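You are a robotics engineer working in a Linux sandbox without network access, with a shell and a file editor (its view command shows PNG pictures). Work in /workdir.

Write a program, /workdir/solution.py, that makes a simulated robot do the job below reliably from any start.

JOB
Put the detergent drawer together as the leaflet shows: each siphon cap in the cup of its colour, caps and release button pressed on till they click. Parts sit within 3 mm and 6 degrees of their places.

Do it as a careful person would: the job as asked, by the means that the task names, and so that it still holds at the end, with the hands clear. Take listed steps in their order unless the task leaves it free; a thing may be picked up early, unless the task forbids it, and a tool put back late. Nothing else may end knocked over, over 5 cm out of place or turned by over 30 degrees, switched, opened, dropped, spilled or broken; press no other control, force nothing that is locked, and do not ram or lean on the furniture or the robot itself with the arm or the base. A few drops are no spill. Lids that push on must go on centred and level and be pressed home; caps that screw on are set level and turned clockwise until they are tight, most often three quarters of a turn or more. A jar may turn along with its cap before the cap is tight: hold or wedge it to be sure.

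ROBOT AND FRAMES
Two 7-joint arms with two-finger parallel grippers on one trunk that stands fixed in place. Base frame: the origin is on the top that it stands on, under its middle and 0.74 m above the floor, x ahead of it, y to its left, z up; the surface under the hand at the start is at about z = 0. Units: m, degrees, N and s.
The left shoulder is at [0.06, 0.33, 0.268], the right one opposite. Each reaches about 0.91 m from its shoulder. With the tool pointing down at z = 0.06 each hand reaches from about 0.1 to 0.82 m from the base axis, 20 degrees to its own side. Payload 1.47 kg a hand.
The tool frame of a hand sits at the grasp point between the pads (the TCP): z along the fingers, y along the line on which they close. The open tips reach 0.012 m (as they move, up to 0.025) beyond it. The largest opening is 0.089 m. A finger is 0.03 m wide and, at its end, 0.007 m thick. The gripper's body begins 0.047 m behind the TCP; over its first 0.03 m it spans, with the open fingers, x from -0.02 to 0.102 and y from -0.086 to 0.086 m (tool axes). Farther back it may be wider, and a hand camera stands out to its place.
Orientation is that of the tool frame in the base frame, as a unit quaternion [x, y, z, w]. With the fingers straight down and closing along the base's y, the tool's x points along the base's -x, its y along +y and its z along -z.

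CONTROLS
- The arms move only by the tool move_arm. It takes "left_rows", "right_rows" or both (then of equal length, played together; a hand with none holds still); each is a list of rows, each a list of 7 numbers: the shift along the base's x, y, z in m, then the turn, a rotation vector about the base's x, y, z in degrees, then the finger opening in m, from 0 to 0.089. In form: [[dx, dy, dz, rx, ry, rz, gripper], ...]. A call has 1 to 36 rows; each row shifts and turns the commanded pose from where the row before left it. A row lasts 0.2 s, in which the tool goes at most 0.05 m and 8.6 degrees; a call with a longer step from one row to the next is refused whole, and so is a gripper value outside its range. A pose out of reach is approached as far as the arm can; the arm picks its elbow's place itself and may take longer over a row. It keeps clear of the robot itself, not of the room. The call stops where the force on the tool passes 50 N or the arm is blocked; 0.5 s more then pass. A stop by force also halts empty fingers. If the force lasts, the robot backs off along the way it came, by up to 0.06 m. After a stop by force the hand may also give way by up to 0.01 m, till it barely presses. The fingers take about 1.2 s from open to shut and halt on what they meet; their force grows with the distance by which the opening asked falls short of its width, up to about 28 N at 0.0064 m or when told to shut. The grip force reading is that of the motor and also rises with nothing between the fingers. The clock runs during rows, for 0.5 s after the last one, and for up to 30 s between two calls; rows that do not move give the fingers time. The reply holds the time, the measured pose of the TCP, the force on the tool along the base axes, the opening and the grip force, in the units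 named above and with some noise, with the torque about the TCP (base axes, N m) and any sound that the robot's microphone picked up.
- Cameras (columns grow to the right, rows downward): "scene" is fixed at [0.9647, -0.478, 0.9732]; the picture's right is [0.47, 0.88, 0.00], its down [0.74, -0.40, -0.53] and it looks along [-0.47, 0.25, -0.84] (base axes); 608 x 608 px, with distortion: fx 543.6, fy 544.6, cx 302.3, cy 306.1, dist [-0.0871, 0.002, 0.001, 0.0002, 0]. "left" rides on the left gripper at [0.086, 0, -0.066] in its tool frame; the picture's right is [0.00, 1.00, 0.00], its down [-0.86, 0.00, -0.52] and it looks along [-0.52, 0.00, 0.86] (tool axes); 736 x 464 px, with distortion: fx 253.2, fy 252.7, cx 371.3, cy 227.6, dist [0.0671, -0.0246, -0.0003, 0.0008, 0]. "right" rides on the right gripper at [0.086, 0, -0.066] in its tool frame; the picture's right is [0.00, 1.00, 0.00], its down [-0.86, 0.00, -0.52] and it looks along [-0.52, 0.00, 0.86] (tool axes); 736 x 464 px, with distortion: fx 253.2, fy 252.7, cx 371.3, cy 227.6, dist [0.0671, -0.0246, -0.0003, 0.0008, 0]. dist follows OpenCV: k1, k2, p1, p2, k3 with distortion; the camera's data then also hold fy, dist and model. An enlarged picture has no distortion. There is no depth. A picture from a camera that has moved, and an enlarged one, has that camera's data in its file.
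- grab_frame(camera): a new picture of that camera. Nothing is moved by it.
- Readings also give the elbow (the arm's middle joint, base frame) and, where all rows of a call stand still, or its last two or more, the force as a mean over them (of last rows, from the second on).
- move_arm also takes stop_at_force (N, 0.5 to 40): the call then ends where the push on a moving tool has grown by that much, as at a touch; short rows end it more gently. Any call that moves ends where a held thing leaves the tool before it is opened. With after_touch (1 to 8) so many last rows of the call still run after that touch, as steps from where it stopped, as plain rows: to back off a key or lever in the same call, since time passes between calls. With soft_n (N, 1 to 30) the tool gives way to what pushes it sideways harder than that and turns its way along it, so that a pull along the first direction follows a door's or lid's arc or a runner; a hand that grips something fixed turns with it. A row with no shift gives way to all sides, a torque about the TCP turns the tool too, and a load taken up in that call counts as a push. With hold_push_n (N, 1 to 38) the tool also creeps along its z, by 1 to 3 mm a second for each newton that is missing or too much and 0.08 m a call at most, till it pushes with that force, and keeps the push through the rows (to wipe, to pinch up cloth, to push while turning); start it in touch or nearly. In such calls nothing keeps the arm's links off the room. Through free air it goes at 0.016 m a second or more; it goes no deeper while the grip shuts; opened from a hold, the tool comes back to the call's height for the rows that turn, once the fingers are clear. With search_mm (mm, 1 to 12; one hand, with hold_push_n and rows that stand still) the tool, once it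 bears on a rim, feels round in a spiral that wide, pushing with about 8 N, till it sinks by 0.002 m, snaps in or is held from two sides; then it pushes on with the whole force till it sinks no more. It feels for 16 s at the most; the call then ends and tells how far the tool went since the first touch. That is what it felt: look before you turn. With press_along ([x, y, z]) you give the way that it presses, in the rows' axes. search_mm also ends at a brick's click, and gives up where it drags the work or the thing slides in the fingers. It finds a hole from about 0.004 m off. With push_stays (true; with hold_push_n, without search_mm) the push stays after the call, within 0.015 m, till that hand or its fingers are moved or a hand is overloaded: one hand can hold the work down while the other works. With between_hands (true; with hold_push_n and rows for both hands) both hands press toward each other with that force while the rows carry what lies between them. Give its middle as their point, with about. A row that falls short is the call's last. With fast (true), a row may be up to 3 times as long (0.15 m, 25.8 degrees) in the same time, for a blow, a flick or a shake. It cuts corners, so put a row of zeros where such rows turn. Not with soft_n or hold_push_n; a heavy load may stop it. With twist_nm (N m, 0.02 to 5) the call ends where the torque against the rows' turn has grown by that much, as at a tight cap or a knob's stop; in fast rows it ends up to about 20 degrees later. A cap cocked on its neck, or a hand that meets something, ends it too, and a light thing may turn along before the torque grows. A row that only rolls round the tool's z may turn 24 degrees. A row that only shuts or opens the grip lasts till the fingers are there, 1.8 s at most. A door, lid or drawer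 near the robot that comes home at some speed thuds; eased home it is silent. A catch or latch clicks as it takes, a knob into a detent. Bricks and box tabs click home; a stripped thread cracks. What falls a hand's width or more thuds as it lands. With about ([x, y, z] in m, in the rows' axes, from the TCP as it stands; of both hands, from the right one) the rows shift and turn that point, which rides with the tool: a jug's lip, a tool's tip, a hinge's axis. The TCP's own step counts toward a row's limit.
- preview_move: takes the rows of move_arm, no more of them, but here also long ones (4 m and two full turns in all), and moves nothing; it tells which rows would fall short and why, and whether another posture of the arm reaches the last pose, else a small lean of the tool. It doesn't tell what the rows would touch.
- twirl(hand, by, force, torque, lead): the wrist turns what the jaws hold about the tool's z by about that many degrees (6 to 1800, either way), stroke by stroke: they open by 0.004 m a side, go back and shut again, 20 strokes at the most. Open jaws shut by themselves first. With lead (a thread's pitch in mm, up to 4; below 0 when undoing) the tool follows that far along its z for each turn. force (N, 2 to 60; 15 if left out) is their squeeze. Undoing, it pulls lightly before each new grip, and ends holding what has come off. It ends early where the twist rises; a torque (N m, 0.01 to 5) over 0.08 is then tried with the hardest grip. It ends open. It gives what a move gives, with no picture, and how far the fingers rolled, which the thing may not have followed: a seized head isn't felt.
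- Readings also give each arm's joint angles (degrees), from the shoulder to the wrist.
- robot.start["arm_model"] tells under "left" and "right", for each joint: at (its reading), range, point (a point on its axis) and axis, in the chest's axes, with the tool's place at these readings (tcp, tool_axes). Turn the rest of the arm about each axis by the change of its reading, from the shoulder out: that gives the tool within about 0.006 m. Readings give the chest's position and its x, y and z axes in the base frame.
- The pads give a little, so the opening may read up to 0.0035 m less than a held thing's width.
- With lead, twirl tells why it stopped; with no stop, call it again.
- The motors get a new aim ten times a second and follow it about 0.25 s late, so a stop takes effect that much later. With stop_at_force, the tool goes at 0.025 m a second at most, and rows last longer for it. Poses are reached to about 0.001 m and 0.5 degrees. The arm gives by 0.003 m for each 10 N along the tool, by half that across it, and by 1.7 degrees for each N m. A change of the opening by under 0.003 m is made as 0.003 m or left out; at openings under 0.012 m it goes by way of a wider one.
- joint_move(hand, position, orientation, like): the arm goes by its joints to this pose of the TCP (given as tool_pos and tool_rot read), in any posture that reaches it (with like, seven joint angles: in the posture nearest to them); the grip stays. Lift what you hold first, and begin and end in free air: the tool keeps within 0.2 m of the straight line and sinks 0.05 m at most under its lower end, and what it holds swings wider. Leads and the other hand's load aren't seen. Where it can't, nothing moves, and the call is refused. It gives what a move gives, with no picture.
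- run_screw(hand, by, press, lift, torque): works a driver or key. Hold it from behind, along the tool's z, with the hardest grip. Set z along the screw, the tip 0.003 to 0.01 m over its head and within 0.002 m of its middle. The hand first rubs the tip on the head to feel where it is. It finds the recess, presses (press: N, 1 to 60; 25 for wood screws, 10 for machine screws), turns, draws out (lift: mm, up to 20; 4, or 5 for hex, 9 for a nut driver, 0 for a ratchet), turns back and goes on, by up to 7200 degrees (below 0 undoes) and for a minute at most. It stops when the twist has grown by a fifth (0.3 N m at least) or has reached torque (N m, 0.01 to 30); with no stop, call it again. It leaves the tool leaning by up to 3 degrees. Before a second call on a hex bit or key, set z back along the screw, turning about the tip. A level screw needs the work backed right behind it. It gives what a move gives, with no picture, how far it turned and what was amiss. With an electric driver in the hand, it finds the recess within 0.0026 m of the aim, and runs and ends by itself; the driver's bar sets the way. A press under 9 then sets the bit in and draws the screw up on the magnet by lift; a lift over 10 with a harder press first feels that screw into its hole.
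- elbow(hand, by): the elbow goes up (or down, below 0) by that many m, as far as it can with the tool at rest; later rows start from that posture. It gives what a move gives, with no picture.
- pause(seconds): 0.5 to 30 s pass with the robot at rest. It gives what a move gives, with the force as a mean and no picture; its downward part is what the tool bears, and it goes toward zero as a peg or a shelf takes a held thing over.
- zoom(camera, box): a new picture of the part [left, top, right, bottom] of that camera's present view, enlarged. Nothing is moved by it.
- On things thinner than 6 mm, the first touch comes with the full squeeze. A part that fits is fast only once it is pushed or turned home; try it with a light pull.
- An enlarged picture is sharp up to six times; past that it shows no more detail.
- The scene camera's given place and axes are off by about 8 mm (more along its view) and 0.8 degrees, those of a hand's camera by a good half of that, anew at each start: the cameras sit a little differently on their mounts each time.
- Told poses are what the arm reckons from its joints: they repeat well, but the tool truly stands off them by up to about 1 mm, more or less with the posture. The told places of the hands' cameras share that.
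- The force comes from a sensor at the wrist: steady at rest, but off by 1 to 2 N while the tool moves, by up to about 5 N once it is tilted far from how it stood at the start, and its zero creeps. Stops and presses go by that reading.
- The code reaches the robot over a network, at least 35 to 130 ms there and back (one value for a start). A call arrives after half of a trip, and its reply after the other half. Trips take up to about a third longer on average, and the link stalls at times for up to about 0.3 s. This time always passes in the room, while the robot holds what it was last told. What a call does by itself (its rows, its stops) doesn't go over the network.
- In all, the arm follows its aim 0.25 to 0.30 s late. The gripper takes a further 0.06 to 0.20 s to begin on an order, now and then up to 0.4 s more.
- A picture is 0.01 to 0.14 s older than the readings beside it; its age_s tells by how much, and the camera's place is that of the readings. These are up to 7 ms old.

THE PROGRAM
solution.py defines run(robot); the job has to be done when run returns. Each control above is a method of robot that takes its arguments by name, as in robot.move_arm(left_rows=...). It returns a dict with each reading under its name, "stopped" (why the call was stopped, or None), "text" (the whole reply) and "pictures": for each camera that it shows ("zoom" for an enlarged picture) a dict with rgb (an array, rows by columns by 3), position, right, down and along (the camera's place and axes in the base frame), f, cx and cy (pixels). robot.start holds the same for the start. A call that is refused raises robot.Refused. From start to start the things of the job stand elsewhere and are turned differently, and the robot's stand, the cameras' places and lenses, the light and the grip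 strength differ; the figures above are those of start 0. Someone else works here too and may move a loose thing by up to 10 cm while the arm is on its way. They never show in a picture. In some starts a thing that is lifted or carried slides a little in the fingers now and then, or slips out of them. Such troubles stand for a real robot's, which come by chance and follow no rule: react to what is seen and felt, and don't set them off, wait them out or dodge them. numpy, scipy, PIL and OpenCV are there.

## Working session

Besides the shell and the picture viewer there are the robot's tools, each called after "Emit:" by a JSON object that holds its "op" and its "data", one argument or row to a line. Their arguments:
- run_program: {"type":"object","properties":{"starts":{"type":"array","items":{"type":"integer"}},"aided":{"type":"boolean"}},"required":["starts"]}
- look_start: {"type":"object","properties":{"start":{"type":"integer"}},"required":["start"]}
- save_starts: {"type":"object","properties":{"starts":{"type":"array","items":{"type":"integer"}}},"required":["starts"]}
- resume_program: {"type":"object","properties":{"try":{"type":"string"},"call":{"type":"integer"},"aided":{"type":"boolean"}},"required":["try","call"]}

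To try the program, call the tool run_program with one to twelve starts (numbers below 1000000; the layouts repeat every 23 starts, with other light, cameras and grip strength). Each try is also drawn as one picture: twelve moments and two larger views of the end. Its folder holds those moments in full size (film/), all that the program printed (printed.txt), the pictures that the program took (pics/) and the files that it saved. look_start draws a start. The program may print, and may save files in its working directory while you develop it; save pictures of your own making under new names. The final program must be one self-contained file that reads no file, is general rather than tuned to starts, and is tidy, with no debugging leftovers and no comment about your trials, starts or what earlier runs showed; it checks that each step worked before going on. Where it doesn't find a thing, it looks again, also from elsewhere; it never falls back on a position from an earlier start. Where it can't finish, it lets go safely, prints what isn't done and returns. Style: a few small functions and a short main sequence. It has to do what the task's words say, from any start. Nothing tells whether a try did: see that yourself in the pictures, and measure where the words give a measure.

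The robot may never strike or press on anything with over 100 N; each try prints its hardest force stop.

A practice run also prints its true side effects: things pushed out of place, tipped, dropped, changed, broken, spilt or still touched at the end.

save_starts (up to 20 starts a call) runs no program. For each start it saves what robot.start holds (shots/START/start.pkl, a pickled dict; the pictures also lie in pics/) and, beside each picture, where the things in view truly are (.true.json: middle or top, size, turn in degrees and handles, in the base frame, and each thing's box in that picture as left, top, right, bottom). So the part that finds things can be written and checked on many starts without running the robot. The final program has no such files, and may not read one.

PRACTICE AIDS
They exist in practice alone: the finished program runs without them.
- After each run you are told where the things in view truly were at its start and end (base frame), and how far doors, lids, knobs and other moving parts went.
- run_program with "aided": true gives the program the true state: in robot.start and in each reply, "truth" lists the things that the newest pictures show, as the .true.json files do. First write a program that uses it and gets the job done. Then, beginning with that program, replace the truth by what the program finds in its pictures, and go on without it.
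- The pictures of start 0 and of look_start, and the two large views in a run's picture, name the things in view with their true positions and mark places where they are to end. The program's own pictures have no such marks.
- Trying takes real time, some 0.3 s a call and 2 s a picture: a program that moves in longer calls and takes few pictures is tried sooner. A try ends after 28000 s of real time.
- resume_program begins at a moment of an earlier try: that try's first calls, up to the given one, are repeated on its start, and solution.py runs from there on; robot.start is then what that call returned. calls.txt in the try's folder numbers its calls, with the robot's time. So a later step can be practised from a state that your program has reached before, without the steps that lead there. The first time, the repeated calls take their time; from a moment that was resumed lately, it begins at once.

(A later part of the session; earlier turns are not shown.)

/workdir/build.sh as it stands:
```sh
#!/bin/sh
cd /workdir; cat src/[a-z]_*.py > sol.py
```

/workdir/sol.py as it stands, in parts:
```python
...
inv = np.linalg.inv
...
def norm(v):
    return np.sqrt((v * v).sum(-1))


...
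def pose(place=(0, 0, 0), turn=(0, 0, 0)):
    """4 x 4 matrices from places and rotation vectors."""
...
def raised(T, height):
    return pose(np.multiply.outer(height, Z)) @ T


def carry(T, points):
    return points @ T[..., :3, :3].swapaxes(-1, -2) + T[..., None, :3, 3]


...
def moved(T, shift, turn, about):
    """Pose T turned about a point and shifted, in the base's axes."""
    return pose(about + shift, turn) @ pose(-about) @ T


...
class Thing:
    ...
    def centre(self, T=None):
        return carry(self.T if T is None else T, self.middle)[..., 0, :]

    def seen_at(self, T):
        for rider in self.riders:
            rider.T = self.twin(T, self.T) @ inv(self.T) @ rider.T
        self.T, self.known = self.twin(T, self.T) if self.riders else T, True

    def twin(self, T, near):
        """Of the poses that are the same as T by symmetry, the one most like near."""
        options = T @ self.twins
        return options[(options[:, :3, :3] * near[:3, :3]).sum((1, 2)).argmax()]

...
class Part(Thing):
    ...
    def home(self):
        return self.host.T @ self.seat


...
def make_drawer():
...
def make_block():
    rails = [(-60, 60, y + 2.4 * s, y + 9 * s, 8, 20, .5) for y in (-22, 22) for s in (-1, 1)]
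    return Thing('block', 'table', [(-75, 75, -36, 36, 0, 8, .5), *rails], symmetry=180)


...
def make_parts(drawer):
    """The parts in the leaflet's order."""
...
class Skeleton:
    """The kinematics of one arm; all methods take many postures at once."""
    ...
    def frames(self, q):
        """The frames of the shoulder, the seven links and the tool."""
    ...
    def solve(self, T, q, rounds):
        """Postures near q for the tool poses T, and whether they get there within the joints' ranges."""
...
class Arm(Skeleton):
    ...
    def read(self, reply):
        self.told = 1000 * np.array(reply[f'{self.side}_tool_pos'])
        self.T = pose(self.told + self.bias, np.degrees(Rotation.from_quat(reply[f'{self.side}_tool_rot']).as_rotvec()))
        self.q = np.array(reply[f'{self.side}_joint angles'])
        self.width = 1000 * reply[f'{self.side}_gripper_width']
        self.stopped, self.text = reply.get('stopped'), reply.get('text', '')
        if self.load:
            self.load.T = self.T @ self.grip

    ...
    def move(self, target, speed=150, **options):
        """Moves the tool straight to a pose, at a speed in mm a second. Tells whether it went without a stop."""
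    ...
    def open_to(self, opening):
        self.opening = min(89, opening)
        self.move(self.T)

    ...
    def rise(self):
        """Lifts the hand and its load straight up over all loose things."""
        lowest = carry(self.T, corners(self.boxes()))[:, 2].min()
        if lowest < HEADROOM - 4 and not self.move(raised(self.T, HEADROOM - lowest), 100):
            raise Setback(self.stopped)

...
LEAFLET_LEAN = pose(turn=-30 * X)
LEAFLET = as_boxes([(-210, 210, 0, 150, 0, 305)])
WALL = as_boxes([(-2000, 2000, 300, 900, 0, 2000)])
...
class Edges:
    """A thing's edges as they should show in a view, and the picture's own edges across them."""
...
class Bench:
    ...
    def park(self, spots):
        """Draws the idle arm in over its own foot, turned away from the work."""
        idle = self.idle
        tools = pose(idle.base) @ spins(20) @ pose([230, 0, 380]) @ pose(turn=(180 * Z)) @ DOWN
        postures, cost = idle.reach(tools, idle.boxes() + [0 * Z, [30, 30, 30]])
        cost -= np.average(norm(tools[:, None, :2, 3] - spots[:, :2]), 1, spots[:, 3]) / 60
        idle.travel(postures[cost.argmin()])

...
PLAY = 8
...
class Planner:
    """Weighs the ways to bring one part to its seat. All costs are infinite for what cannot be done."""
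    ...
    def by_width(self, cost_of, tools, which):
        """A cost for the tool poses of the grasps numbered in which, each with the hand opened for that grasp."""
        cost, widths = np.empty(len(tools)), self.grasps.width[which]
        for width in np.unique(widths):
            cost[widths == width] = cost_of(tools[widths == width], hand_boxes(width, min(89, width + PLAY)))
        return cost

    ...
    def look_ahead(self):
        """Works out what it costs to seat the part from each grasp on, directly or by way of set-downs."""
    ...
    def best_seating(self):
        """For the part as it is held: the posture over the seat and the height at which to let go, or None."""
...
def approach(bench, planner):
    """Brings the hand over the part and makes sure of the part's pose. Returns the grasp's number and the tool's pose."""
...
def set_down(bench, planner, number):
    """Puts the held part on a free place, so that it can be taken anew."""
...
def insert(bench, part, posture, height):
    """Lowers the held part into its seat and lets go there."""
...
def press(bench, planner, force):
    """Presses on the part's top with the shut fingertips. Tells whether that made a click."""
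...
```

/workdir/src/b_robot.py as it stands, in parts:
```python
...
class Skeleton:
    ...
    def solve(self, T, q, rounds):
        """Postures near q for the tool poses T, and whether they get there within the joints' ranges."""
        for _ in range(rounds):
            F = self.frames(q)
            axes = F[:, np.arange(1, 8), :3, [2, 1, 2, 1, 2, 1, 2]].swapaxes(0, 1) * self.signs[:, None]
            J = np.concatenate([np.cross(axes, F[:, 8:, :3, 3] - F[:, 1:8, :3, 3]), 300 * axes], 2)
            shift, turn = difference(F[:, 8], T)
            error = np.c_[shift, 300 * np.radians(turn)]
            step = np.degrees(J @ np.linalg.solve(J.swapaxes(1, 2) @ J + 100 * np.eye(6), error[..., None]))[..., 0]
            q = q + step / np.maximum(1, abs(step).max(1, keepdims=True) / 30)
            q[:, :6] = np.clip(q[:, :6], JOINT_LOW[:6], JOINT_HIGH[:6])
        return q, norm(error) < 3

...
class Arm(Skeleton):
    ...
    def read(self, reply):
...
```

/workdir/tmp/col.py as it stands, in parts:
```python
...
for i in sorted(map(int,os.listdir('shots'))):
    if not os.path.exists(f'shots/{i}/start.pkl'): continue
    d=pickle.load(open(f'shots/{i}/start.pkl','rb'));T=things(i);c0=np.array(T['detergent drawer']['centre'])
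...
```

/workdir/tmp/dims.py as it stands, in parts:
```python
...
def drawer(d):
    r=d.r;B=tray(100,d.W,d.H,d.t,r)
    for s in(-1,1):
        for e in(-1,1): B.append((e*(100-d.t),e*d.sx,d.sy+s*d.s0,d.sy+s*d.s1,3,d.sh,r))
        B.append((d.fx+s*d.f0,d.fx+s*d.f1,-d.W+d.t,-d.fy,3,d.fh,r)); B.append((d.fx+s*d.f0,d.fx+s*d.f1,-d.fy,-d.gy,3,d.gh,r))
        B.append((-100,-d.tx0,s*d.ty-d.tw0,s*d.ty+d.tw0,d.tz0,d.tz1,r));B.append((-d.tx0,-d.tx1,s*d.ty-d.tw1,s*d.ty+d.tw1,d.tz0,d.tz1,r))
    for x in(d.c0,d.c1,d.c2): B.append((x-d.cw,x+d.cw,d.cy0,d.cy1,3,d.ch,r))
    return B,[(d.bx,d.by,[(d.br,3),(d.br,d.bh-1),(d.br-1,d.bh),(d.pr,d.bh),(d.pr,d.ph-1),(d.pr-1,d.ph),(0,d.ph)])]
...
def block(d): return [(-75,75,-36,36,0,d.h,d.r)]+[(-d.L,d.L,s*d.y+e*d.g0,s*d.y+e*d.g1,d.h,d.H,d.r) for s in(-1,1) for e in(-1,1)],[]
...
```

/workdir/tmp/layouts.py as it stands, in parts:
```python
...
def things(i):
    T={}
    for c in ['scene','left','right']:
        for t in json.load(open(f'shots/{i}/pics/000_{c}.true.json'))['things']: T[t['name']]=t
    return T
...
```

View /workdir/start0/pics/000_scene.png

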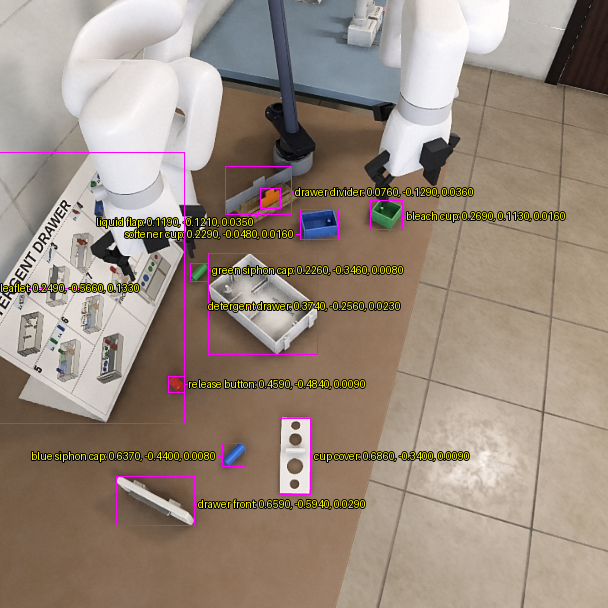

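View /workdir/tmp/layouts.png

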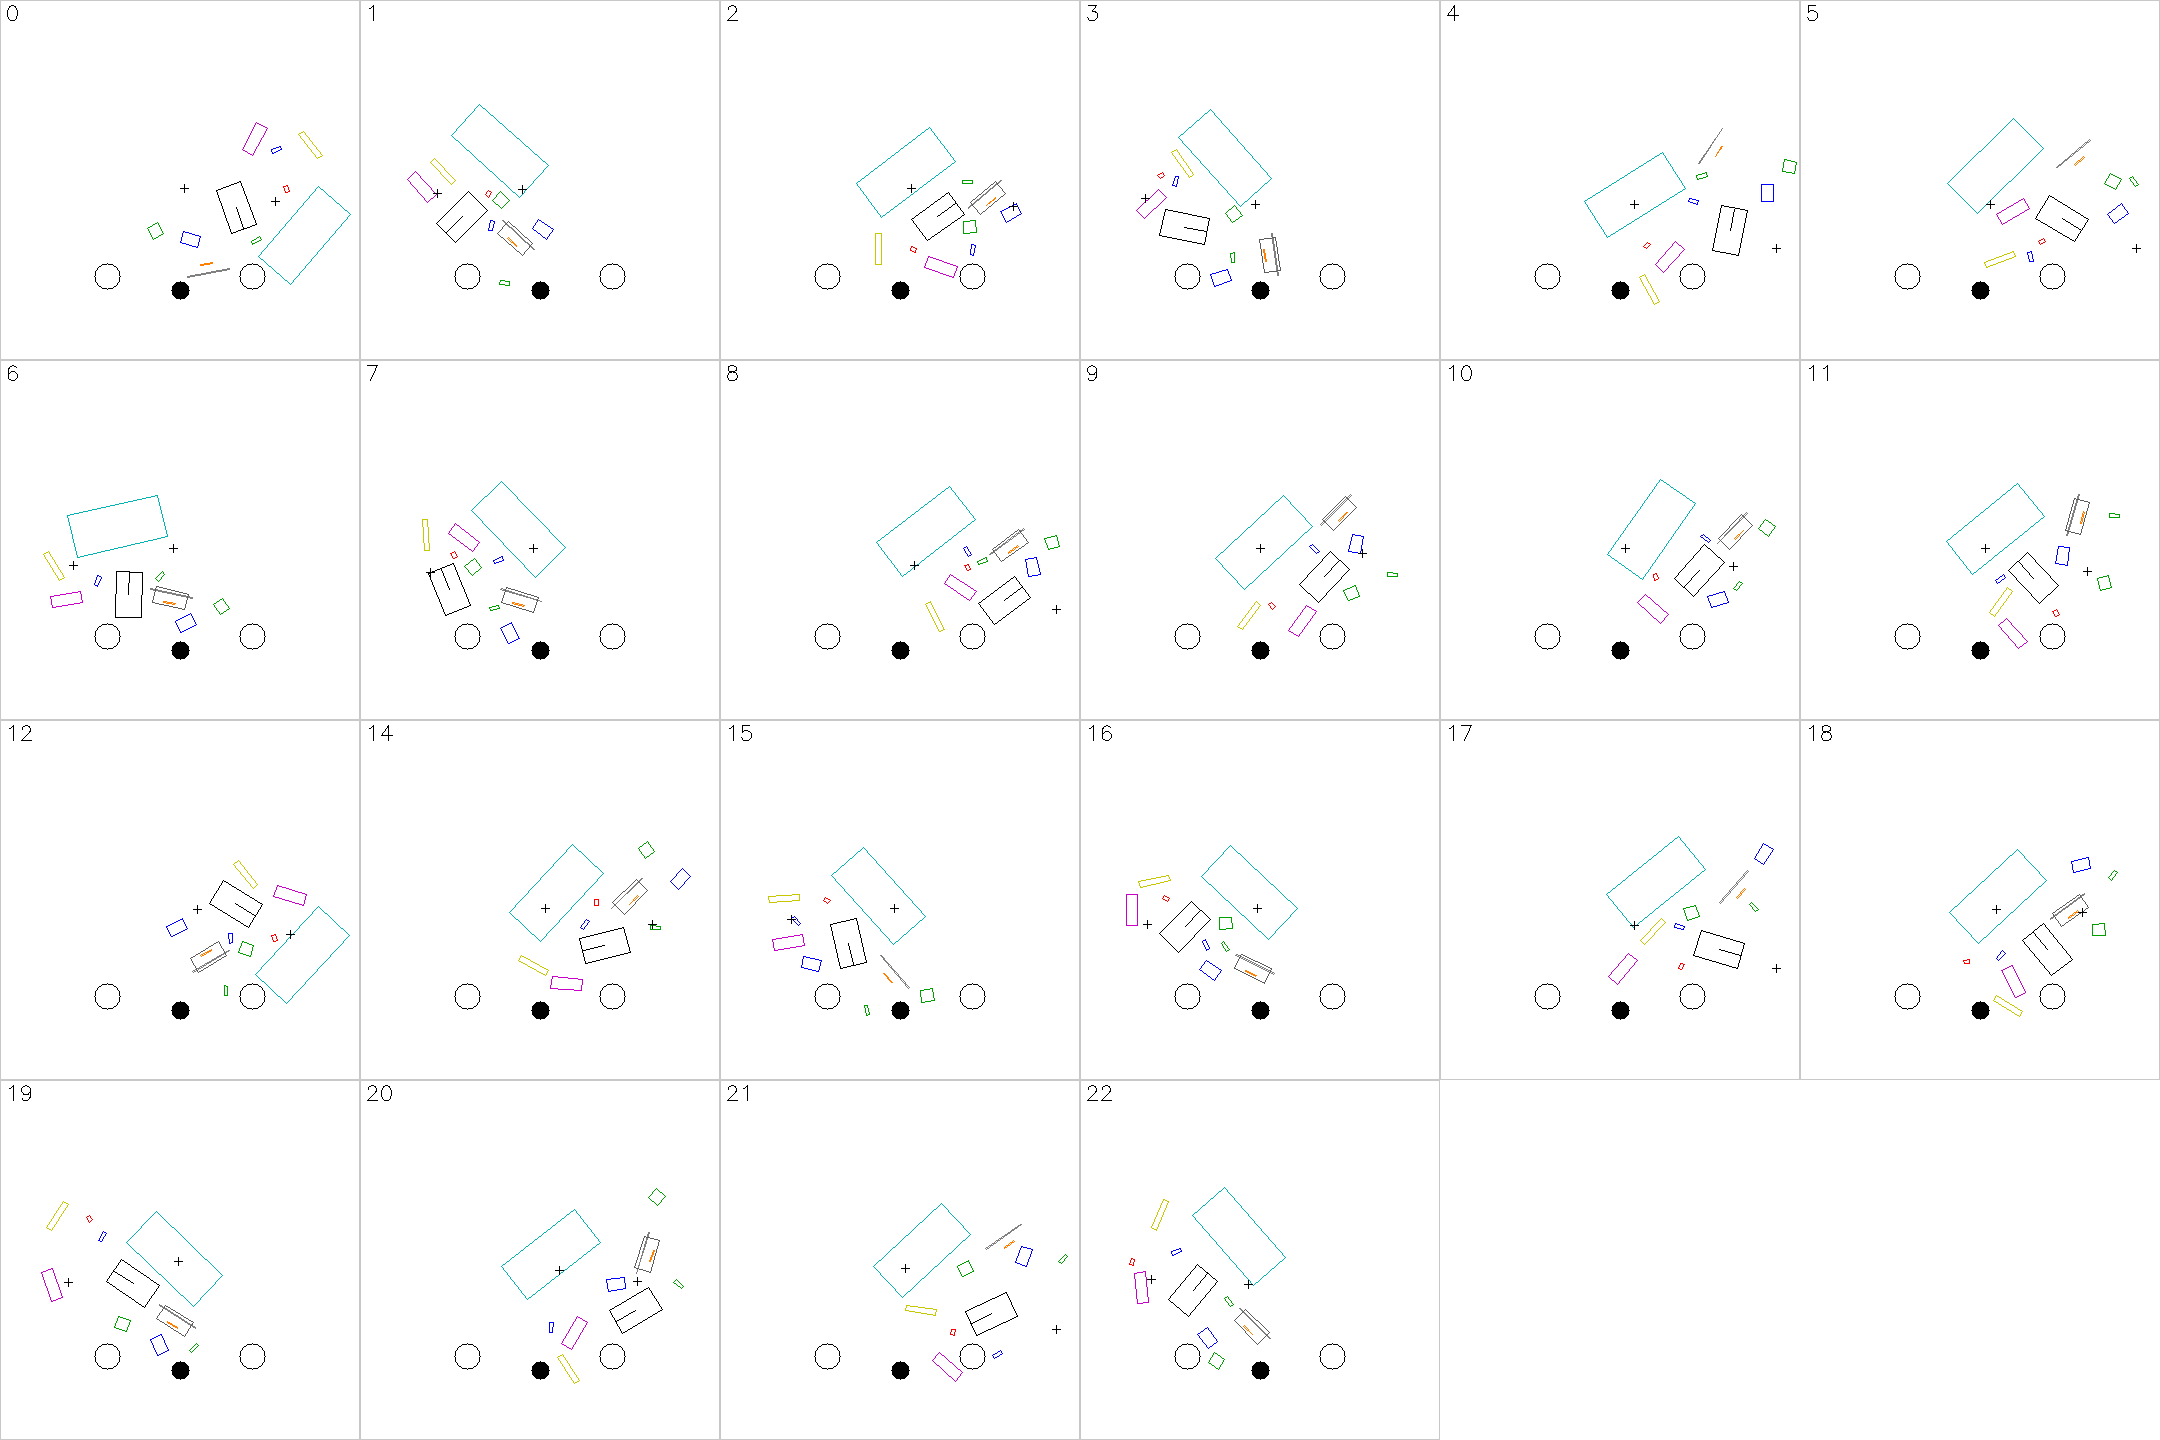

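```bash
cd /workdir && cat > tmp/common.py <<'EOF'
import sys,pickle,glob,time,os; sys.path[:0]=['/workdir','/workdir/tmp']
import sol
from sol import *; from layouts import things; from mont import mont
np.set_printoptions(precision=2,suppress=True,linewidth=200)
NAMES={'detergent drawer':'drawer','drawer divider':'divider','liquid flap':'flap','softener cup':'blue cup','bleach cup':'green cup','cup cover':'cover','drawer front':'front','blue siphon cap':'blue cap','green siphon cap':'green cap','release button':'button','leaflet':'leaflet','slotted block':'block'}
def allparts():
    d=make_drawer(); return {p.name:p for p in make_parts(d)+[d,make_block()]}
def true_pose(n,t,P):
    c=np.array(t['centre'])*1000;R=pose(turn=t['yaw']*Z)
    if n=='leaflet': return pose(c*[1,1,0])@R@pose(-98*Y)
    if n=='flap': R=R@pose(turn=90*Z)
    if t['tilt']>45: R=R@pose(turn=180*Z)@pose(turn=90*Y)
    return pose(c)@R@pose(-P[n].middle)
def truth(i,P):
    out={}
    for k in (i%23,i%23+23,i%23+46):
        try: T=things(k)
        except FileNotFoundError: continue
        for n,t in T.items(): out[NAMES[n]]=true_pose(NAMES[n],t,P)
    if i%23==6: out['button']=true_pose('button',dict(centre=[.082,.614,.009],yaw=150,tilt=90),P)
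    return out
def overlay(v,thing,T,im=None,col=(255,0,255),others=()):
    im=np.ascontiguousarray(v.rgb.astype('u1')) if im is None else im
    e=Edges(v,thing,T,others)
    for p in e.pixels: cv2.circle(im,tuple(np.int32(p*8)),6,col,-1,cv2.LINE_AA,3)
    return im
EOF
cat > tmp/mock.py <<'EOF'
from common import *
sol.time=type('t',(),{'sleep':staticmethod(lambda s:None)})
class Mock:
    class Refused(Exception): pass
    def __init__(s,i):
        s.start=pickle.load(open(f'shots/{i}/start.pkl','rb'));s.sk={h:Skeleton(h) for h in('left','right')}
        s.q={h:np.array(s.start[h+'_joint angles']) for h in s.sk};s.w={h:89 for h in s.sk};s.clock=0;s.hold=0;s.jm=0
    def reply(s):
        r={'stopped':None,'text':''}
        for h in s.sk:
            T=s.sk[h].frames(s.q[h])[0,8]
            r[h+'_tool_pos']=T[:3,3]/1000;r[h+'_tool_rot']=Rotation.from_matrix(T[:3,:3]).as_quat();r[h+'_joint angles']=s.q[h];r[h+'_gripper_width']=s.w[h]/1000
        return r
    def move_arm(s,**k):
        for h in s.sk:
            if h+'_rows' not in k: continue
            T=s.sk[h].frames(s.q[h])[0,8]
            assert 1<=len(k[h+'_rows'])<=36
            for r in k[h+'_rows']:
                r=np.array(r);assert norm(r[:3])<=.05 and (norm(r[3:6])<=8.6 or norm(r[:5])==0 and abs(r[5])<24),r
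                T=moved(T,1000*r[:3],r[3:6],T[:3,3]);q,ok=s.sk[h].solve(T[None],s.q[h][None],6);s.q[h]=q[0]
                if not ok[0]: print('   !! row short',h,T[:3,3],q[0])
                s.w[h]=max(r[6]*1000,s.hold)
            n=len(k[h+'_rows'])
        s.clock+=.2*n+.6
        return s.reply()
    def joint_move(s,hand,position,orientation,like):
        s.clock+=1+abs(np.array(like)-s.q[hand]).max()/52;s.q[hand]=np.array(like);s.jm+=1;return s.reply()
def lean(T): return round(float(np.degrees(np.arccos(np.clip(-T[2,2],-1,1)))))
class MB(Bench):
    def view(s,points=None,arm=None): s.robot.clock+=.3;return None
    def look(s,t): pass
    def track(s,t,view=None,spread=None): return True
    def track_load(s,v): pass
def setup(i,rng=None):
    R=Mock(i);b=MB(R);P={t.name:t for t in b.things};tr=truth(i,P)
    for n,t in P.items():
        if n in tr: t.seen_at(tr[n])
    b.leaflet=tr['leaflet'];b.arm.room=b.idle.room=[(b.leaflet@LEAFLET_LEAN,LEAFLET),(b.leaflet,WALL)]
    divider, flap = b.parts[:2]
    b.block.seen_at(flap.T @ pose([0, 22 * np.sign(carry(inv(flap.T), divider.centre())[0, 1]), -8]))
    for a in (b.arm,b.idle): a.move(raised(a.T,450-a.T[2,3]))
    spots=np.array([[*t.centre(),1] for t in b.parts if t.colour!='white'])
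    if spots[:,1].sum()<0: b.arm,b.idle=b.idle,b.arm
    b.park(spots)
    places=[t.centre() for t in b.things]+[b.leaflet[:3,3],b.arm.base,0*Z];b.top=ConvexHull(np.array(places)[:,:2]).equations
    return R,b,P
EOF
cat > tmp/p1.py <<'EOF'
from mock import *
for i in eval(sys.argv[1]):
    R,b,P=setup(i);arm=b.arm;print('== layout',i,arm.side,'drawer',b.drawer.T[:2,3],'idle',b.idle.T[:3,3],b.idle.q)
    for part in b.parts:
        t0=time.process_time();c0=R.clock;j0=R.jm;log=[]
        try:
            pl=Planner(b,part)
            for k in range(5):
                number,tool=approach(b,pl);w=pl.grasps.width[number]
                arm.open_to(w+PLAY);arm.move(tool);R.hold=w;arm.open_to(0);arm.load,arm.grip=part,inv(tool)@part.T;arm.rise()
                log.append(f'pick w{w:.0f} lean{lean(tool)} c{pl.grasps.cost[number]:.1f} on{pl.onward[number]:.1f}')
                seating=pl.best_seating() if pl.direct[number]<pl.onward[number]+.5 else None
                if seating:
                    insert(b,part,*seating);log.append(f'seat h{seating[1]} lean{lean(arm.T)}');R.hold=0;part.T=part.twin(part.home(),part.T)
                    if part.clicks: press(b,pl,40)
                    break
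                set_down(b,pl,number);R.hold=0;part.T=raised(part.T,2);log.append(f'down lean{lean(arm.T)} {part.centre()[:2].round()}')
        except Setback as e:
            log.append('FAIL '+str(e));arm.load=None;R.hold=0;part.T=part.home()
        print(f'  {part.name:10s} cpu{time.process_time()-t0:5.1f} t{R.clock-c0:4.0f} jm{R.jm-j0}',' | '.join(log))
EOF
timeout 550 python3 tmp/p1.py "[0,1]"
```

```text
Traceback (most recent call last):
  File "/workdir/tmp/p1.py", line 3, in <module>
    R,b,P=setup(i);arm=b.arm;print('== layout',i,arm.side,'drawer',b.drawer.T[:2,3],'idle',b.idle.T[:3,3],b.idle.q)
          ~~~~~^^^
  File "/workdir/tmp/mock.py", line 45, in setup
    b.park(spots)
    ~~~~~~^^^^^^^
  File "/workdir/sol.py", line 918, in park
    postures, cost = idle.reach(tools, idle.boxes() + [0 * Z, [30, 30, 30]])
                     ~~~~~~~~~~^^^^^^^^^^^^^^^^^^^^^^^^^^^^^^^^^^^^^^^^^^^^^
  File "/workdir/sol.py", line 480, in reach
    gap = self.clearance(q[live], boxes)
  File "/workdir/sol.py", line 451, in clearance
    tool, balls, radii, link = F[:, 8], self.balls(F), self.radii, self.link
                                        ~~~~~~~~~~^^^
  File "/workdir/sol.py", line 361, in balls
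    return np.einsum('nbij,bj->nbi', F[:, self.link, :3, :3], self.middles) + F[:, self.link, :3, 3]
           ~~~~~~~~~~~~~~~~~~~~~~~~~~~~~~~~~~~~~~~~~~~~~~~~~~~~~~~~~~~~~~~~~^~~~~~~~~~~~~~~~~~~~~~~~
ValueError: operands could not be broadcast together with shapes (108,48,3) (48,108,3) 
```

```bash
cd /workdir && python3 - <<'EOF'
import re
s=open('src/b_robot.py').read()
s=s.replace("""        return np.einsum('nbij,bj->nbi', F[:, self.link, :3, :3], self.middles) + F[:, self.link, :3, 3]
""","""        return carry(F[:, self.link], self.middles[:, None])[:, :, 0]
""")
s=s.replace("axes = F[:, np.arange(1, 8), :3, [2, 1, 2, 1, 2, 1, 2]].swapaxes(0, 1) * self.signs[:, None]","axes = np.stack([F[:, k + 1, :3, 2 - k % 2] for k in range(7)], 1) * self.signs[:, None]")
open('src/b_robot.py','w').write(s)
EOF
./build.sh; timeout 550 python3 tmp/p1.py "[0,1]"
```

```text
== layout 0 right drawer [ 370.71 -257.2 ] idle [-55.   529.19 380.  ] [-120.    -46.48   -0.    129.39   -0.     97.09    0.  ]
  divider    cpu  0.6 t  22 jm3 pick w32 lean15 c1.9 on1.5 | seat h0 lean15
  flap       cpu  0.5 t  22 jm2 pick w24 lean0 c2.1 on0.7 | seat h0 lean0
  blue cup   cpu  0.4 t  21 jm2 pick w3 lean0 c0.6 on0.6 | seat h0 lean0
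  green cup  cpu  0.4 t  21 jm2 pick w3 lean0 c1.0 on0.8 | seat h0 lean0
  blue cap   cpu  2.4 t  53 jm6 pick w16 lean45 c1.6 on5.7 | down lean45 [ 525. -375.] | pick w16 lean0 c1.5 on0.5 | seat h0 lean0
  green cap  cpu  0.8 t   8 jm1 pick w16 lean30 c1.5 on12.0 | FAIL no place to put the green cap down
  cover      cpu  0.3 t  20 jm2 pick w6 lean0 c0.7 on0.4 | seat h0 lean0
  button     cpu  1.0 t   8 jm1 pick w18 lean30 c1.5 on6.9 | FAIL no place to put the button down
  front      cpu  0.5 t  21 jm2 pick w12 lean0 c1.0 on0.5 | seat h0 lean0
   !! row short right [456.32  79.9  449.38] [  45.2    41.84    4.12   17.48   -3.2   120.47 -133.24]
== layout 1 left drawer [329.53 356.47] idle [ -55.   -529.19  380.  ] [-88.19 -49.89 -16.46 128.86 -12.69  99.61  18.88]
  divider    cpu  0.5 t  22 jm2 pick w32 lean0 c1.9 on0.7 | seat h0 lean0
  flap       cpu  0.5 t  21 jm2 pick w24 lean0 c2.1 on0.8 | seat h0 lean0
  blue cup   cpu  0.4 t  22 jm2 pick w3 lean0 c0.6 on0.9 | seat h0 lean0
  green cup  cpu  2.6 t  81 jm10 pick w3 lean0 c1.0 on1.4 | down lean0 [350.  75.] | pick w3 lean0 c1.0 on1.6 | down lean0 [350.  75.] | pick w3 lean0 c1.0 on1.6 | down lean0 [350.  75.] | pick w3 lean0 c1.0 on1.6 | down lean0 [350.  75.] | pick w3 lean0 c1.0 on1.6 | down lean0 [350.  75.]
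  blue cap   cpu  2.8 t  52 jm6 pick w16 lean30 c1.5 on6.8 | down lean60 [375. 175.] | pick w16 lean0 c1.5 on0.6 | seat h0 lean0
  green cap  cpu  0.6 t   9 jm1 pick w16 lean15 c1.2 on11.2 | FAIL no place to put the green cap down
  cover      cpu  0.4 t  22 jm3 pick w6 lean0 c0.7 on1.3 | seat h0 lean0
  button     cpu  1.1 t   7 jm1 pick w18 lean0 c1.0 on12.4 | FAIL no place to put the button down
  front      cpu  0.6 t  22 jm2 pick w12 lean0 c1.0 on0.7 | seat h0 lean0
```

```bash
cd /workdir && cat > tmp/p2.py <<'EOF'
from mock import *
R,b,P=setup(0)
for n in('button','green cap'):
    part=P[n];pl=Planner(b,part);pl.look_ahead();g=pl.grasps;every=np.arange(len(g.cost))
    print(n,len(every),[s[2,:] for s in part.stands])
    for si,stand in enumerate(part.stands):
        tools=(stand@pl.twins[:,None]@g.tool);e=np.array([pl.by_width(pl.lean_cost,t,every) for t in tools]).min(0)
        print(si,np.isfinite(e).sum(),np.isfinite(pl.by_width(pl.lean_cost,stand@g.tool,every)).sum())
        if si==0: e0=e
        if si==len(part.stands)-1:
            for k in np.flatnonzero(np.isfinite(e+e0))[:40]: print('  ',lean(g.tool[k]),g.tool[k,:3,3],g.tool[k,:3,0],g.cost[k].round(1),e0[k].round(1),e[k].round(1),pl.onward[k].round(1),pl.next_stand[k])
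EOF
python3 tmp/p2.py
```

```text
button 776 [array([0., 0., 1., 0.]), array([1., 0., 0., 9.]), array([-0.,  0., -1., 26.])]
0 206 206
1 220 110
2 166 166
green cap 776 [array([0., 0., 1., 0.]), array([1., 0., 0., 8.]), array([-0.,  0., -1., 44.])]
0 262 262
1 196 98
2 166 166
```

```bash
cd /workdir && sed -i 's/if si==len(part.stands)-1/if si==1/' tmp/p2.py && python3 tmp/p2.py
```

```text
button 776 [array([0., 0., 1., 0.]), array([1., 0., 0., 9.]), array([-0.,  0., -1., 26.])]
0 206 206
1 220 110
   45 [-20.98   0.    36.23] [-0.71  0.   -0.71] 2.7 1.8 1.7 5.9 0
   30 [-25.55   0.    35.5 ] [-0.87  0.   -0.5 ] 3.4 0.9 2.8 5.1 0
   30 [-24.05   0.    32.9 ] [-0.87  0.   -0.5 ] 2.5 0.9 2.8 5.1 0
   45 [20.98  0.   36.23] [-0.71  0.    0.71] 2.7 1.8 1.8 5.9 0
   60 [24.58  0.   29.44] [-0.5   0.    0.87] 2.5 2.8 0.9 7.0 0
   60 [21.99  0.   27.94] [-0.5   0.    0.87] 1.5 2.8 0.9 7.0 0
   45 [20.98 -0.   36.23] [ 0.71 -0.   -0.71] 2.7 1.8 1.7 5.9 0
   30 [25.55 -0.   35.5 ] [ 0.87 -0.   -0.5 ] 3.4 0.9 2.8 5.1 0
   30 [24.05 -0.   32.9 ] [ 0.87 -0.   -0.5 ] 2.5 0.9 2.8 5.1 0
   45 [-20.98   0.    36.23] [ 0.71 -0.    0.71] 2.7 1.8 1.8 5.9 0
   60 [-24.58   0.    29.44] [ 0.5  -0.    0.87] 2.5 2.8 0.9 7.0 0
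   60 [-21.99   0.    27.94] [ 0.5  -0.    0.87] 1.5 2.8 0.9 7.0 0
2 166 166
green cap 776 [array([0., 0., 1., 0.]), array([1., 0., 0., 8.]), array([-0.,  0., -1., 44.])]
0 262 262
1 196 98
   45 [-29.46   0.    45.74] [-0.71  0.   -0.71] 4.1 1.8 1.7 5.9 0
   45 [-27.34   0.    43.62] [-0.71  0.   -0.71] 2.6 1.8 1.7 5.9 0
   45 [-25.22   0.    41.5 ] [-0.71  0.   -0.71] 1.9 1.8 1.7 5.9 0
   45 [-23.1    0.    39.38] [-0.71  0.   -0.71] 1.6 1.8 1.7 5.9 0
   30 [-25.55   0.    53.5 ] [-0.87  0.   -0.5 ] 3.4 0.9 2.8 5.1 0
   30 [-24.05   0.    50.9 ] [-0.87  0.   -0.5 ] 2.5 0.9 2.8 5.1 0
   30 [-22.55   0.    48.3 ] [-0.87  0.   -0.5 ] 1.9 0.9 2.8 5.1 0
   30 [-21.05   0.    45.7 ] [-0.87  0.   -0.5 ] 1.6 0.9 2.8 5.1 0
   30 [-19.55   0.    43.11] [-0.87  0.   -0.5 ] 1.4 0.9 2.8 5.1 0
   45 [29.46  0.   45.74] [-0.71  0.    0.71] 4.1 1.8 1.8 5.9 0
   45 [27.34  0.   43.62] [-0.71  0.    0.71] 2.6 1.8 1.8 5.9 0
   45 [25.22  0.   41.5 ] [-0.71  0.    0.71] 1.9 1.8 1.8 5.9 0
   45 [23.1   0.   39.38] [-0.71  0.    0.71] 1.6 1.8 1.8 5.9 0
   60 [24.58  0.   47.44] [-0.5   0.    0.87] 2.5 2.8 0.9 6.9 0
   60 [27.99  0.   35.55] [-0.5   0.    0.87] 2.5 2.8 0.9 6.9 0
   60 [25.39  0.   34.05] [-0.5   0.    0.87] 1.7 2.8 0.9 6.9 0
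   60 [22.79  0.   32.55] [-0.5   0.    0.87] 1.5 2.8 0.9 6.9 0
   45 [29.46 -0.   45.74] [ 0.71 -0.   -0.71] 4.1 1.8 1.7 5.9 0
   45 [27.34 -0.   43.62] [ 0.71 -0.   -0.71] 2.6 1.8 1.7 5.9 0
   45 [25.22 -0.   41.5 ] [ 0.71 -0.   -0.71] 1.9 1.8 1.7 5.9 0
   45 [23.1  -0.   39.38] [ 0.71 -0.   -0.71] 1.6 1.8 1.7 5.9 0
   30 [25.55 -0.   53.5 ] [ 0.87 -0.   -0.5 ] 3.4 0.9 2.8 5.1 0
   30 [24.05 -0.   50.9 ] [ 0.87 -0.   -0.5 ] 2.5 0.9 2.8 5.1 0
   30 [22.55 -0.   48.3 ] [ 0.87 -0.   -0.5 ] 1.9 0.9 2.8 5.1 0
   30 [21.05 -0.   45.7 ] [ 0.87 -0.   -0.5 ] 1.6 0.9 2.8 5.1 0
   30 [19.55 -0.   43.11] [ 0.87 -0.   -0.5 ] 1.4 0.9 2.8 5.1 0
   45 [-29.46   0.    45.74] [ 0.71 -0.    0.71] 4.1 1.8 1.8 5.9 0
   45 [-27.34   0.    43.62] [ 0.71 -0.    0.71] 2.6 1.8 1.8 5.9 0
   45 [-25.22   0.    41.5 ] [ 0.71 -0.    0.71] 1.9 1.8 1.8 5.9 0
   45 [-23.1    0.    39.38] [ 0.71 -0.    0.71] 1.6 1.8 1.8 5.9 0
   60 [-24.58   0.    47.44] [ 0.5  -0.    0.87] 2.5 2.8 0.9 6.9 0
   60 [-27.99   0.    35.55] [ 0.5  -0.    0.87] 2.5 2.8 0.9 6.9 0
   60 [-25.39   0.    34.05] [ 0.5  -0.    0.87] 1.7 2.8 0.9 6.9 0
   60 [-22.79   0.    32.55] [ 0.5  -0.    0.87] 1.5 2.8 0.9 6.9 0
2 166 166
```

```bash
cd /workdir && python3 - <<'EOF'
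s=open('tmp/p1.py').read()
s=s.replace("arm.load,arm.grip=part,inv(tool)@part.T;","arm.load,arm.grip=part,inv(pl.grasps.tool[number]);")
open('tmp/p1.py','w').write(s)
EOF
timeout 580 python3 tmp/p1.py "[0,1,2,3,4,5,6,7,8,9,10]" > tmp/o1.txt 2>&1 &
cd /workdir; timeout 580 python3 tmp/p1.py "[11,12,36,14,15,16,17,18,19,20,21,22]" > tmp/o2.txt 2>&1; wait; cat tmp/o1.txt tmp/o2.txt | cut -c1-230 | grep -E "==|FAIL|down.*down|!!|Error|line"
```

```text
== layout 0 right drawer [ 370.71 -257.2 ] idle [-55.   529.19 380.  ] [-120.    -46.48   -0.    129.39   -0.     97.09    0.  ]
  green cap  cpu  3.9 t  71 jm10 pick w16 lean30 c1.5 on12.0 | down lean30 [ 300. -100.] | pick w16 lean45 c1.6 on5.7 | down lean45 [ 300. -100.] | pick w16 lean0 c1.3 on0.7 | seat h0 lean0
  button     cpu  1.0 t   8 jm1 pick w18 lean30 c1.5 on6.9 | FAIL no place to put the button down
   !! row short right [456.32  79.9  449.38] [  45.2    41.84    4.12   17.48   -3.2   120.47 -133.24]
== layout 1 left drawer [329.53 356.47] idle [ -55.   -529.19  380.  ] [-88.19 -49.89 -16.46 128.86 -12.69  99.61  18.88]
  green cup  cpu  2.2 t  81 jm10 pick w3 lean0 c1.0 on1.4 | down lean0 [350.  75.] | pick w3 lean0 c1.0 on1.6 | down lean0 [350.  75.] | pick w3 lean0 c1.0 on1.6 | down lean0 [350.  75.] | pick w3 lean0 c1.0 on1.6 | down lean0 [35
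  green cap  cpu  2.7 t  69 jm8 pick w16 lean15 c1.2 on11.2 | down lean15 [275.  -0.] | pick w16 lean45 c1.6 on5.5 | down lean45 [275.   0.] | pick w16 lean0 c1.5 on0.4 | seat h0 lean0
  button     cpu  3.3 t  58 jm6 pick w18 lean0 c1.0 on12.4 | down lean0 [425. 500.] | pick w18 lean45 c2.7 on6.8 | down lean45 [425. 500.] | pick w18 lean0 c1.7 on1.5 | seat h6 lean0 | FAIL no way to press the button
== layout 2 right drawer [ 335.06 -174.83] idle [ 20.06 556.51 380.  ] [-100.    -46.48    0.    129.39    0.     97.09    0.  ]
  blue cap   cpu  3.8 t  73 jm8 pick w16 lean30 c1.5 on12.0 | down lean30 [250.  -0.] | pick w16 lean30 c1.5 on6.7 | down lean60 [250.  -0.] | pick w16 lean0 c1.5 on0.8 | seat h0 lean0
  button     cpu  2.2 t  26 jm3 pick w18 lean0 c1.0 on11.1 | down lean0 [200. -25.] | pick w18 lean30 c1.5 on6.7 | FAIL no place to put the button down
== layout 3 left drawer [285.27 338.58] idle [-116.19 -477.84  380.  ] [-108.19  -49.89  -16.46  128.86  -12.69   99.61   18.88]
  flap       cpu  0.6 t   7 jm1 pick w24 lean15 c2.9 on2.5 | FAIL no place to put the flap down
  button     cpu  1.4 t   8 jm1 pick w18 lean30 c1.5 on6.9 | FAIL no place to put the button down
== layout 4 right drawer [ 272.44 -500.67] idle [-55.   529.19 380.  ] [-88.19 -49.89 -16.46 128.86 -12.69  99.61  18.88]
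  blue cap   cpu  0.7 t   0 jm0 FAIL no way to take the blue cap
  green cap  cpu  3.8 t  68 jm9 pick w16 lean0 c1.0 on11.0 | down lean0 [ 500. -525.] | pick w16 lean45 c1.6 on5.7 | down lean45 [ 475. -550.] | pick w16 lean0 c1.5 on0.6 | seat h0 lean0
  button     cpu  1.3 t  10 jm1 pick w18 lean30 c1.5 on6.7 | FAIL no place to put the button down
== layout 5 right drawer [ 321.2 -377. ] idle [-55.   529.19 380.  ] [-88.19 -49.89 -16.46 128.86 -12.69  99.61  18.88]
  blue cap   cpu  4.8 t  71 jm10 pick w16 lean30 c1.5 on12.0 | down lean30 [ 425. -525.] | pick w16 lean45 c1.6 on5.8 | down lean45 [ 425. -525.] | pick w16 lean0 c1.5 on0.5 | seat h0 lean0
== layout 6 left drawer [254.5  231.94] idle [  20.06 -556.51  380.  ] [-100.    -46.48    0.    129.39    0.     97.09    0.  ]
  blue cup   cpu  0.1 t   0 jm0 FAIL no way to take the blue cup
  blue cap   cpu  0.5 t   0 jm0 FAIL no way to take the blue cap
  green cap  cpu  3.9 t  72 jm11 pick w16 lean0 c1.0 on11.3 | down lean0 [ 175. -125.] | pick w16 lean45 c1.6 on6.1 | down lean45 [ 175. -125.] | pick w16 lean0 c1.5 on0.8 | seat h0 lean0
  cover      cpu  0.1 t   0 jm0 FAIL no way to take the cover
  button     cpu  1.3 t   9 jm1 pick w18 lean30 c1.5 on6.8 | FAIL no place to put the button down
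  front      cpu  0.2 t   0 jm0 FAIL no way to take the front
== layout 7 left drawer [277.25 412.31] idle [ -55.   -529.19  380.  ] [-120.    -46.48   -0.    129.39   -0.     97.09    0.  ]
  blue cap   cpu  0.6 t   0 jm0 FAIL no way to take the blue cap
  button     cpu  1.5 t   8 jm1 pick w18 lean30 c1.5 on6.7 | FAIL no place to put the button down
  front      cpu  0.3 t   0 jm0 FAIL no way to take the front
== layout 8 right drawer [ 227.11 -476.8 ] idle [-55.   529.19 380.  ] [-88.19 -49.89 -16.46 128.86 -12.69  99.61  18.88]
  blue cap   cpu  0.7 t   0 jm0 FAIL no way to take the blue cap
  button     cpu  1.2 t   9 jm2 pick w18 lean30 c1.5 on6.6 | FAIL no place to put the button down
  front      cpu  0.2 t   0 jm0 FAIL no way to take the front
== layout 9 right drawer [ 334.56 -296.39] idle [-55.   529.19 380.  ] [-120.    -46.48   -0.    129.39   -0.     97.09    0.  ]
  blue cap   cpu  4.3 t  68 jm9 pick w16 lean0 c1.0 on11.2 | down lean0 [ 475. -450.] | pick w16 lean45 c1.6 on5.9 | down lean45 [ 475. -450.] | pick w16 lean0 c1.5 on0.8 | seat h0 lean0
  button     cpu  3.0 t  27 jm3 pick w18 lean0 c1.0 on11.1 | down lean0 [275. -75.] | pick w18 lean30 c1.5 on6.5 | FAIL no place to put the button down
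  File "/workdir/tmp/p1.py", line 3, in <module>
    R,b,P=setup(i);arm=b.arm;print('== layout',i,arm.side,'drawer',b.drawer.T[:2,3],'idle',b.idle.T[:3,3],b.idle.q)
  File "/workdir/tmp/mock.py", line 45, in setup
  File "/workdir/sol.py", line 920, in park
  File "/workdir/sol.py", line 534, in travel
  File "/workdir/sol.py", line 506, in route
== layout 11 right drawer [ 329.56 -239.61] idle [-55.   529.19 380.  ] [-120.    -46.48   -0.    129.39   -0.     97.09    0.  ]
  blue cap   cpu  2.1 t  40 jm6 pick w16 lean30 c1.7 on7.8 | down lean60 [ 400. -400.] | pick w16 lean0 c1.4 on1.7 | seat h9 lean0 | FAIL no way to press the blue cap
  button     cpu  2.1 t  31 jm4 pick w18 lean30 c1.5 on12.0 | down lean30 [ 375. -425.] | pick w18 lean30 c1.5 on6.7 | FAIL no place to put the button down
   !! row short left [456.38 -78.39 450.22] [  44.53   41.24    6.74   18.39   -5.19  120.1  -132.92]
== layout 12 right drawer [ 480.15 -256.97] idle [ 20.06 556.51 380.  ] [-100.    -46.48    0.    129.39    0.     97.09    0.  ]
  button     cpu  1.0 t   8 jm1 pick w18 lean30 c1.5 on6.6 | FAIL no place to put the button down
   !! row short left [455.25 -83.22 449.42] [  45.57   43.21    4.64   15.13   -3.75  121.51 -132.89]
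== layout 36 right drawer [ 380.04 -267.9 ] idle [-55.   529.19 380.  ] [-88.19 -49.89 -16.46 128.86 -12.69  99.61  18.88]
  blue cap   cpu  3.1 t  68 jm9 pick w16 lean0 c1.0 on11.0 | down lean0 [ 525. -325.] | pick w16 lean45 c1.6 on5.7 | down lean45 [ 525. -325.] | pick w16 lean0 c1.5 on0.5 | seat h0 lean0
  button     cpu  1.2 t   8 jm1 pick w18 lean30 c1.5 on6.7 | FAIL no place to put the button down
== layout 14 right drawer [ 293.15 -291.6 ] idle [-55.   529.19 380.  ] [-120.    -46.48   -0.    129.39   -0.     97.09    0.  ]
  blue cup   cpu  0.1 t   0 jm0 FAIL no way to take the blue cup
  green cup  cpu  0.1 t   0 jm0 FAIL no way to take the green cup
  green cap  cpu  2.8 t  40 jm5 pick w16 lean45 c1.6 on7.8 | down lean45 [ 375. -525.] | pick w16 lean0 c1.9 on2.4 | seat h9 lean0 | FAIL no way to press the green cap
  cover      cpu  0.1 t   0 jm0 FAIL no way to take the cover
  button     cpu  6.4 t  81 jm7 pick w18 lean45 c2.7 on6.4 | down lean45 [ 400. -500.] | pick w18 lean0 c1.3 on1.2 | down lean0 [ 400. -500.] | pick w18 lean0 c1.3 on1.2 | down lean0 [ 400. -500.] | pick w18 lean0 c1.3 on1.2 | dow
== layout 15 left drawer [298.59 233.21] idle [-116.19 -477.84  380.  ] [-108.19  -49.89  -16.46  128.86  -12.69   99.61   18.88]
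  blue cap   cpu  5.0 t  79 jm6 pick w16 lean0 c1.0 on11.0 | down lean0 [425. 400.] | pick w16 lean0 c1.0 on11.1 | down lean0 [425. 400.] | pick w16 lean0 c1.0 on11.1 | down lean0 [425. 400.] | pick w16 lean0 c1.0 on11.1 | down le
  green cap  cpu  3.8 t  76 jm10 pick w16 lean15 c1.2 on11.7 | down lean15 [425. 500.] | pick w16 lean30 c1.5 on7.1 | down lean60 [425. 500.] | pick w16 lean0 c1.5 on1.0 | seat h0 lean0
== layout 16 left drawer [381.52 337.57] idle [ -55.   -529.19  380.  ] [-120.    -46.48   -0.    129.39   -0.     97.09    0.  ]
  blue cap   cpu  3.8 t  68 jm9 pick w16 lean0 c1.0 on11.1 | down lean0 [350. 100.] | pick w16 lean45 c1.6 on5.9 | down lean45 [350. 100.] | pick w16 lean0 c1.5 on0.6 | seat h0 lean0
  button     cpu  6.3 t  77 jm6 pick w18 lean0 c1.0 on11.2 | down lean0 [450. 500.] | pick w18 lean0 c1.0 on11.2 | down lean0 [450. 500.] | pick w18 lean0 c1.0 on11.2 | down lean0 [450. 500.] | pick w18 lean0 c1.0 on11.2 | down le
== layout 17 right drawer [ 274.04 -455.36] idle [-55.   529.19 380.  ] [-88.19 -49.89 -16.46 128.86 -12.69  99.61  18.88]
  button     cpu  1.3 t   7 jm1 pick w18 lean30 c1.5 on6.7 | FAIL no place to put the button down
== layout 18 right drawer [ 275.72 -304.8 ] idle [-55.   529.19 380.  ] [-88.19 -49.89 -16.46 128.86 -12.69  99.61  18.88]
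  blue cup   cpu  0.1 t   0 jm0 FAIL no way to take the blue cup
  blue cap   cpu  0.5 t   0 jm0 FAIL no way to take the blue cap
  cover      cpu  0.1 t   0 jm0 FAIL no way to take the cover
  button     cpu  6.0 t  78 jm6 pick w18 lean0 c1.0 on11.1 | down lean0 [200.  50.] | pick w18 lean0 c1.0 on11.3 | down lean0 [200.  50.] | pick w18 lean0 c1.0 on11.3 | down lean0 [200.  50.] | pick w18 lean0 c1.0 on11.3 | down le
  front      cpu  3.0 t  77 jm7 pick w12 lean0 c1.5 on5.1 | down lean0 [ 225. -100.] | pick w12 lean0 c1.0 on1.6 | down lean0 [ 225. -100.] | pick w12 lean0 c1.0 on1.9 | down lean0 [ 225. -100.] | pick w12 lean0 c1.0 on1.9 | down 
== layout 19 left drawer [394.96 215.9 ] idle [ -55.   -529.19  380.  ] [-120.    -46.48   -0.    129.39   -0.     97.09    0.  ]
  green cap  cpu  4.0 t  71 jm10 pick w16 lean15 c1.2 on11.3 | down lean15 [450. 425.] | pick w16 lean45 c1.6 on5.6 | down lean45 [450. 425.] | pick w16 lean0 c1.5 on0.4 | seat h0 lean0
  button     cpu  2.4 t  26 jm3 pick w18 lean0 c1.0 on11.1 | down lean0 [525. 400.] | pick w18 lean30 c1.5 on6.6 | FAIL no place to put the button down
   !! row short left [454.11 -88.41 449.91] [  46.22   44.59    4.54   12.79   -3.89  122.34 -132.56]
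== layout 20 right drawer [ 270.2 -432. ] idle [-55.   529.19 380.  ] [-88.19 -49.89 -16.46 128.86 -12.69  99.61  18.88]
  green cap  cpu  0.7 t   0 jm0 FAIL no way to take the green cap
  button     cpu  0.5 t   0 jm0 FAIL no way to take the button
== layout 21 right drawer [ 253.52 -411.83] idle [-55.   529.19 380.  ] [-120.    -46.48   -0.    129.39   -0.     97.09    0.  ]
  flap       cpu  0.6 t   7 jm1 pick w24 lean0 c2.1 on2.1 | FAIL no place to put the flap down
  blue cup   cpu  0.1 t   0 jm0 FAIL no way to take the blue cup
  green cup  cpu  0.1 t   0 jm0 FAIL no way to take the green cup
  green cap  cpu  0.6 t   0 jm0 FAIL no way to take the green cap
  cover      cpu  0.1 t   0 jm0 FAIL no way to take the cover
  button     cpu  0.5 t   0 jm0 FAIL no way to take the button
== layout 22 left drawer [364.68 301.75] idle [ -55.   -529.19  380.  ] [-88.19 -49.89 -16.46 128.86 -12.69  99.61  18.88]
  button     cpu  1.3 t   8 jm1 pick w18 lean30 c1.5 on6.6 | FAIL no place to put the button down
```

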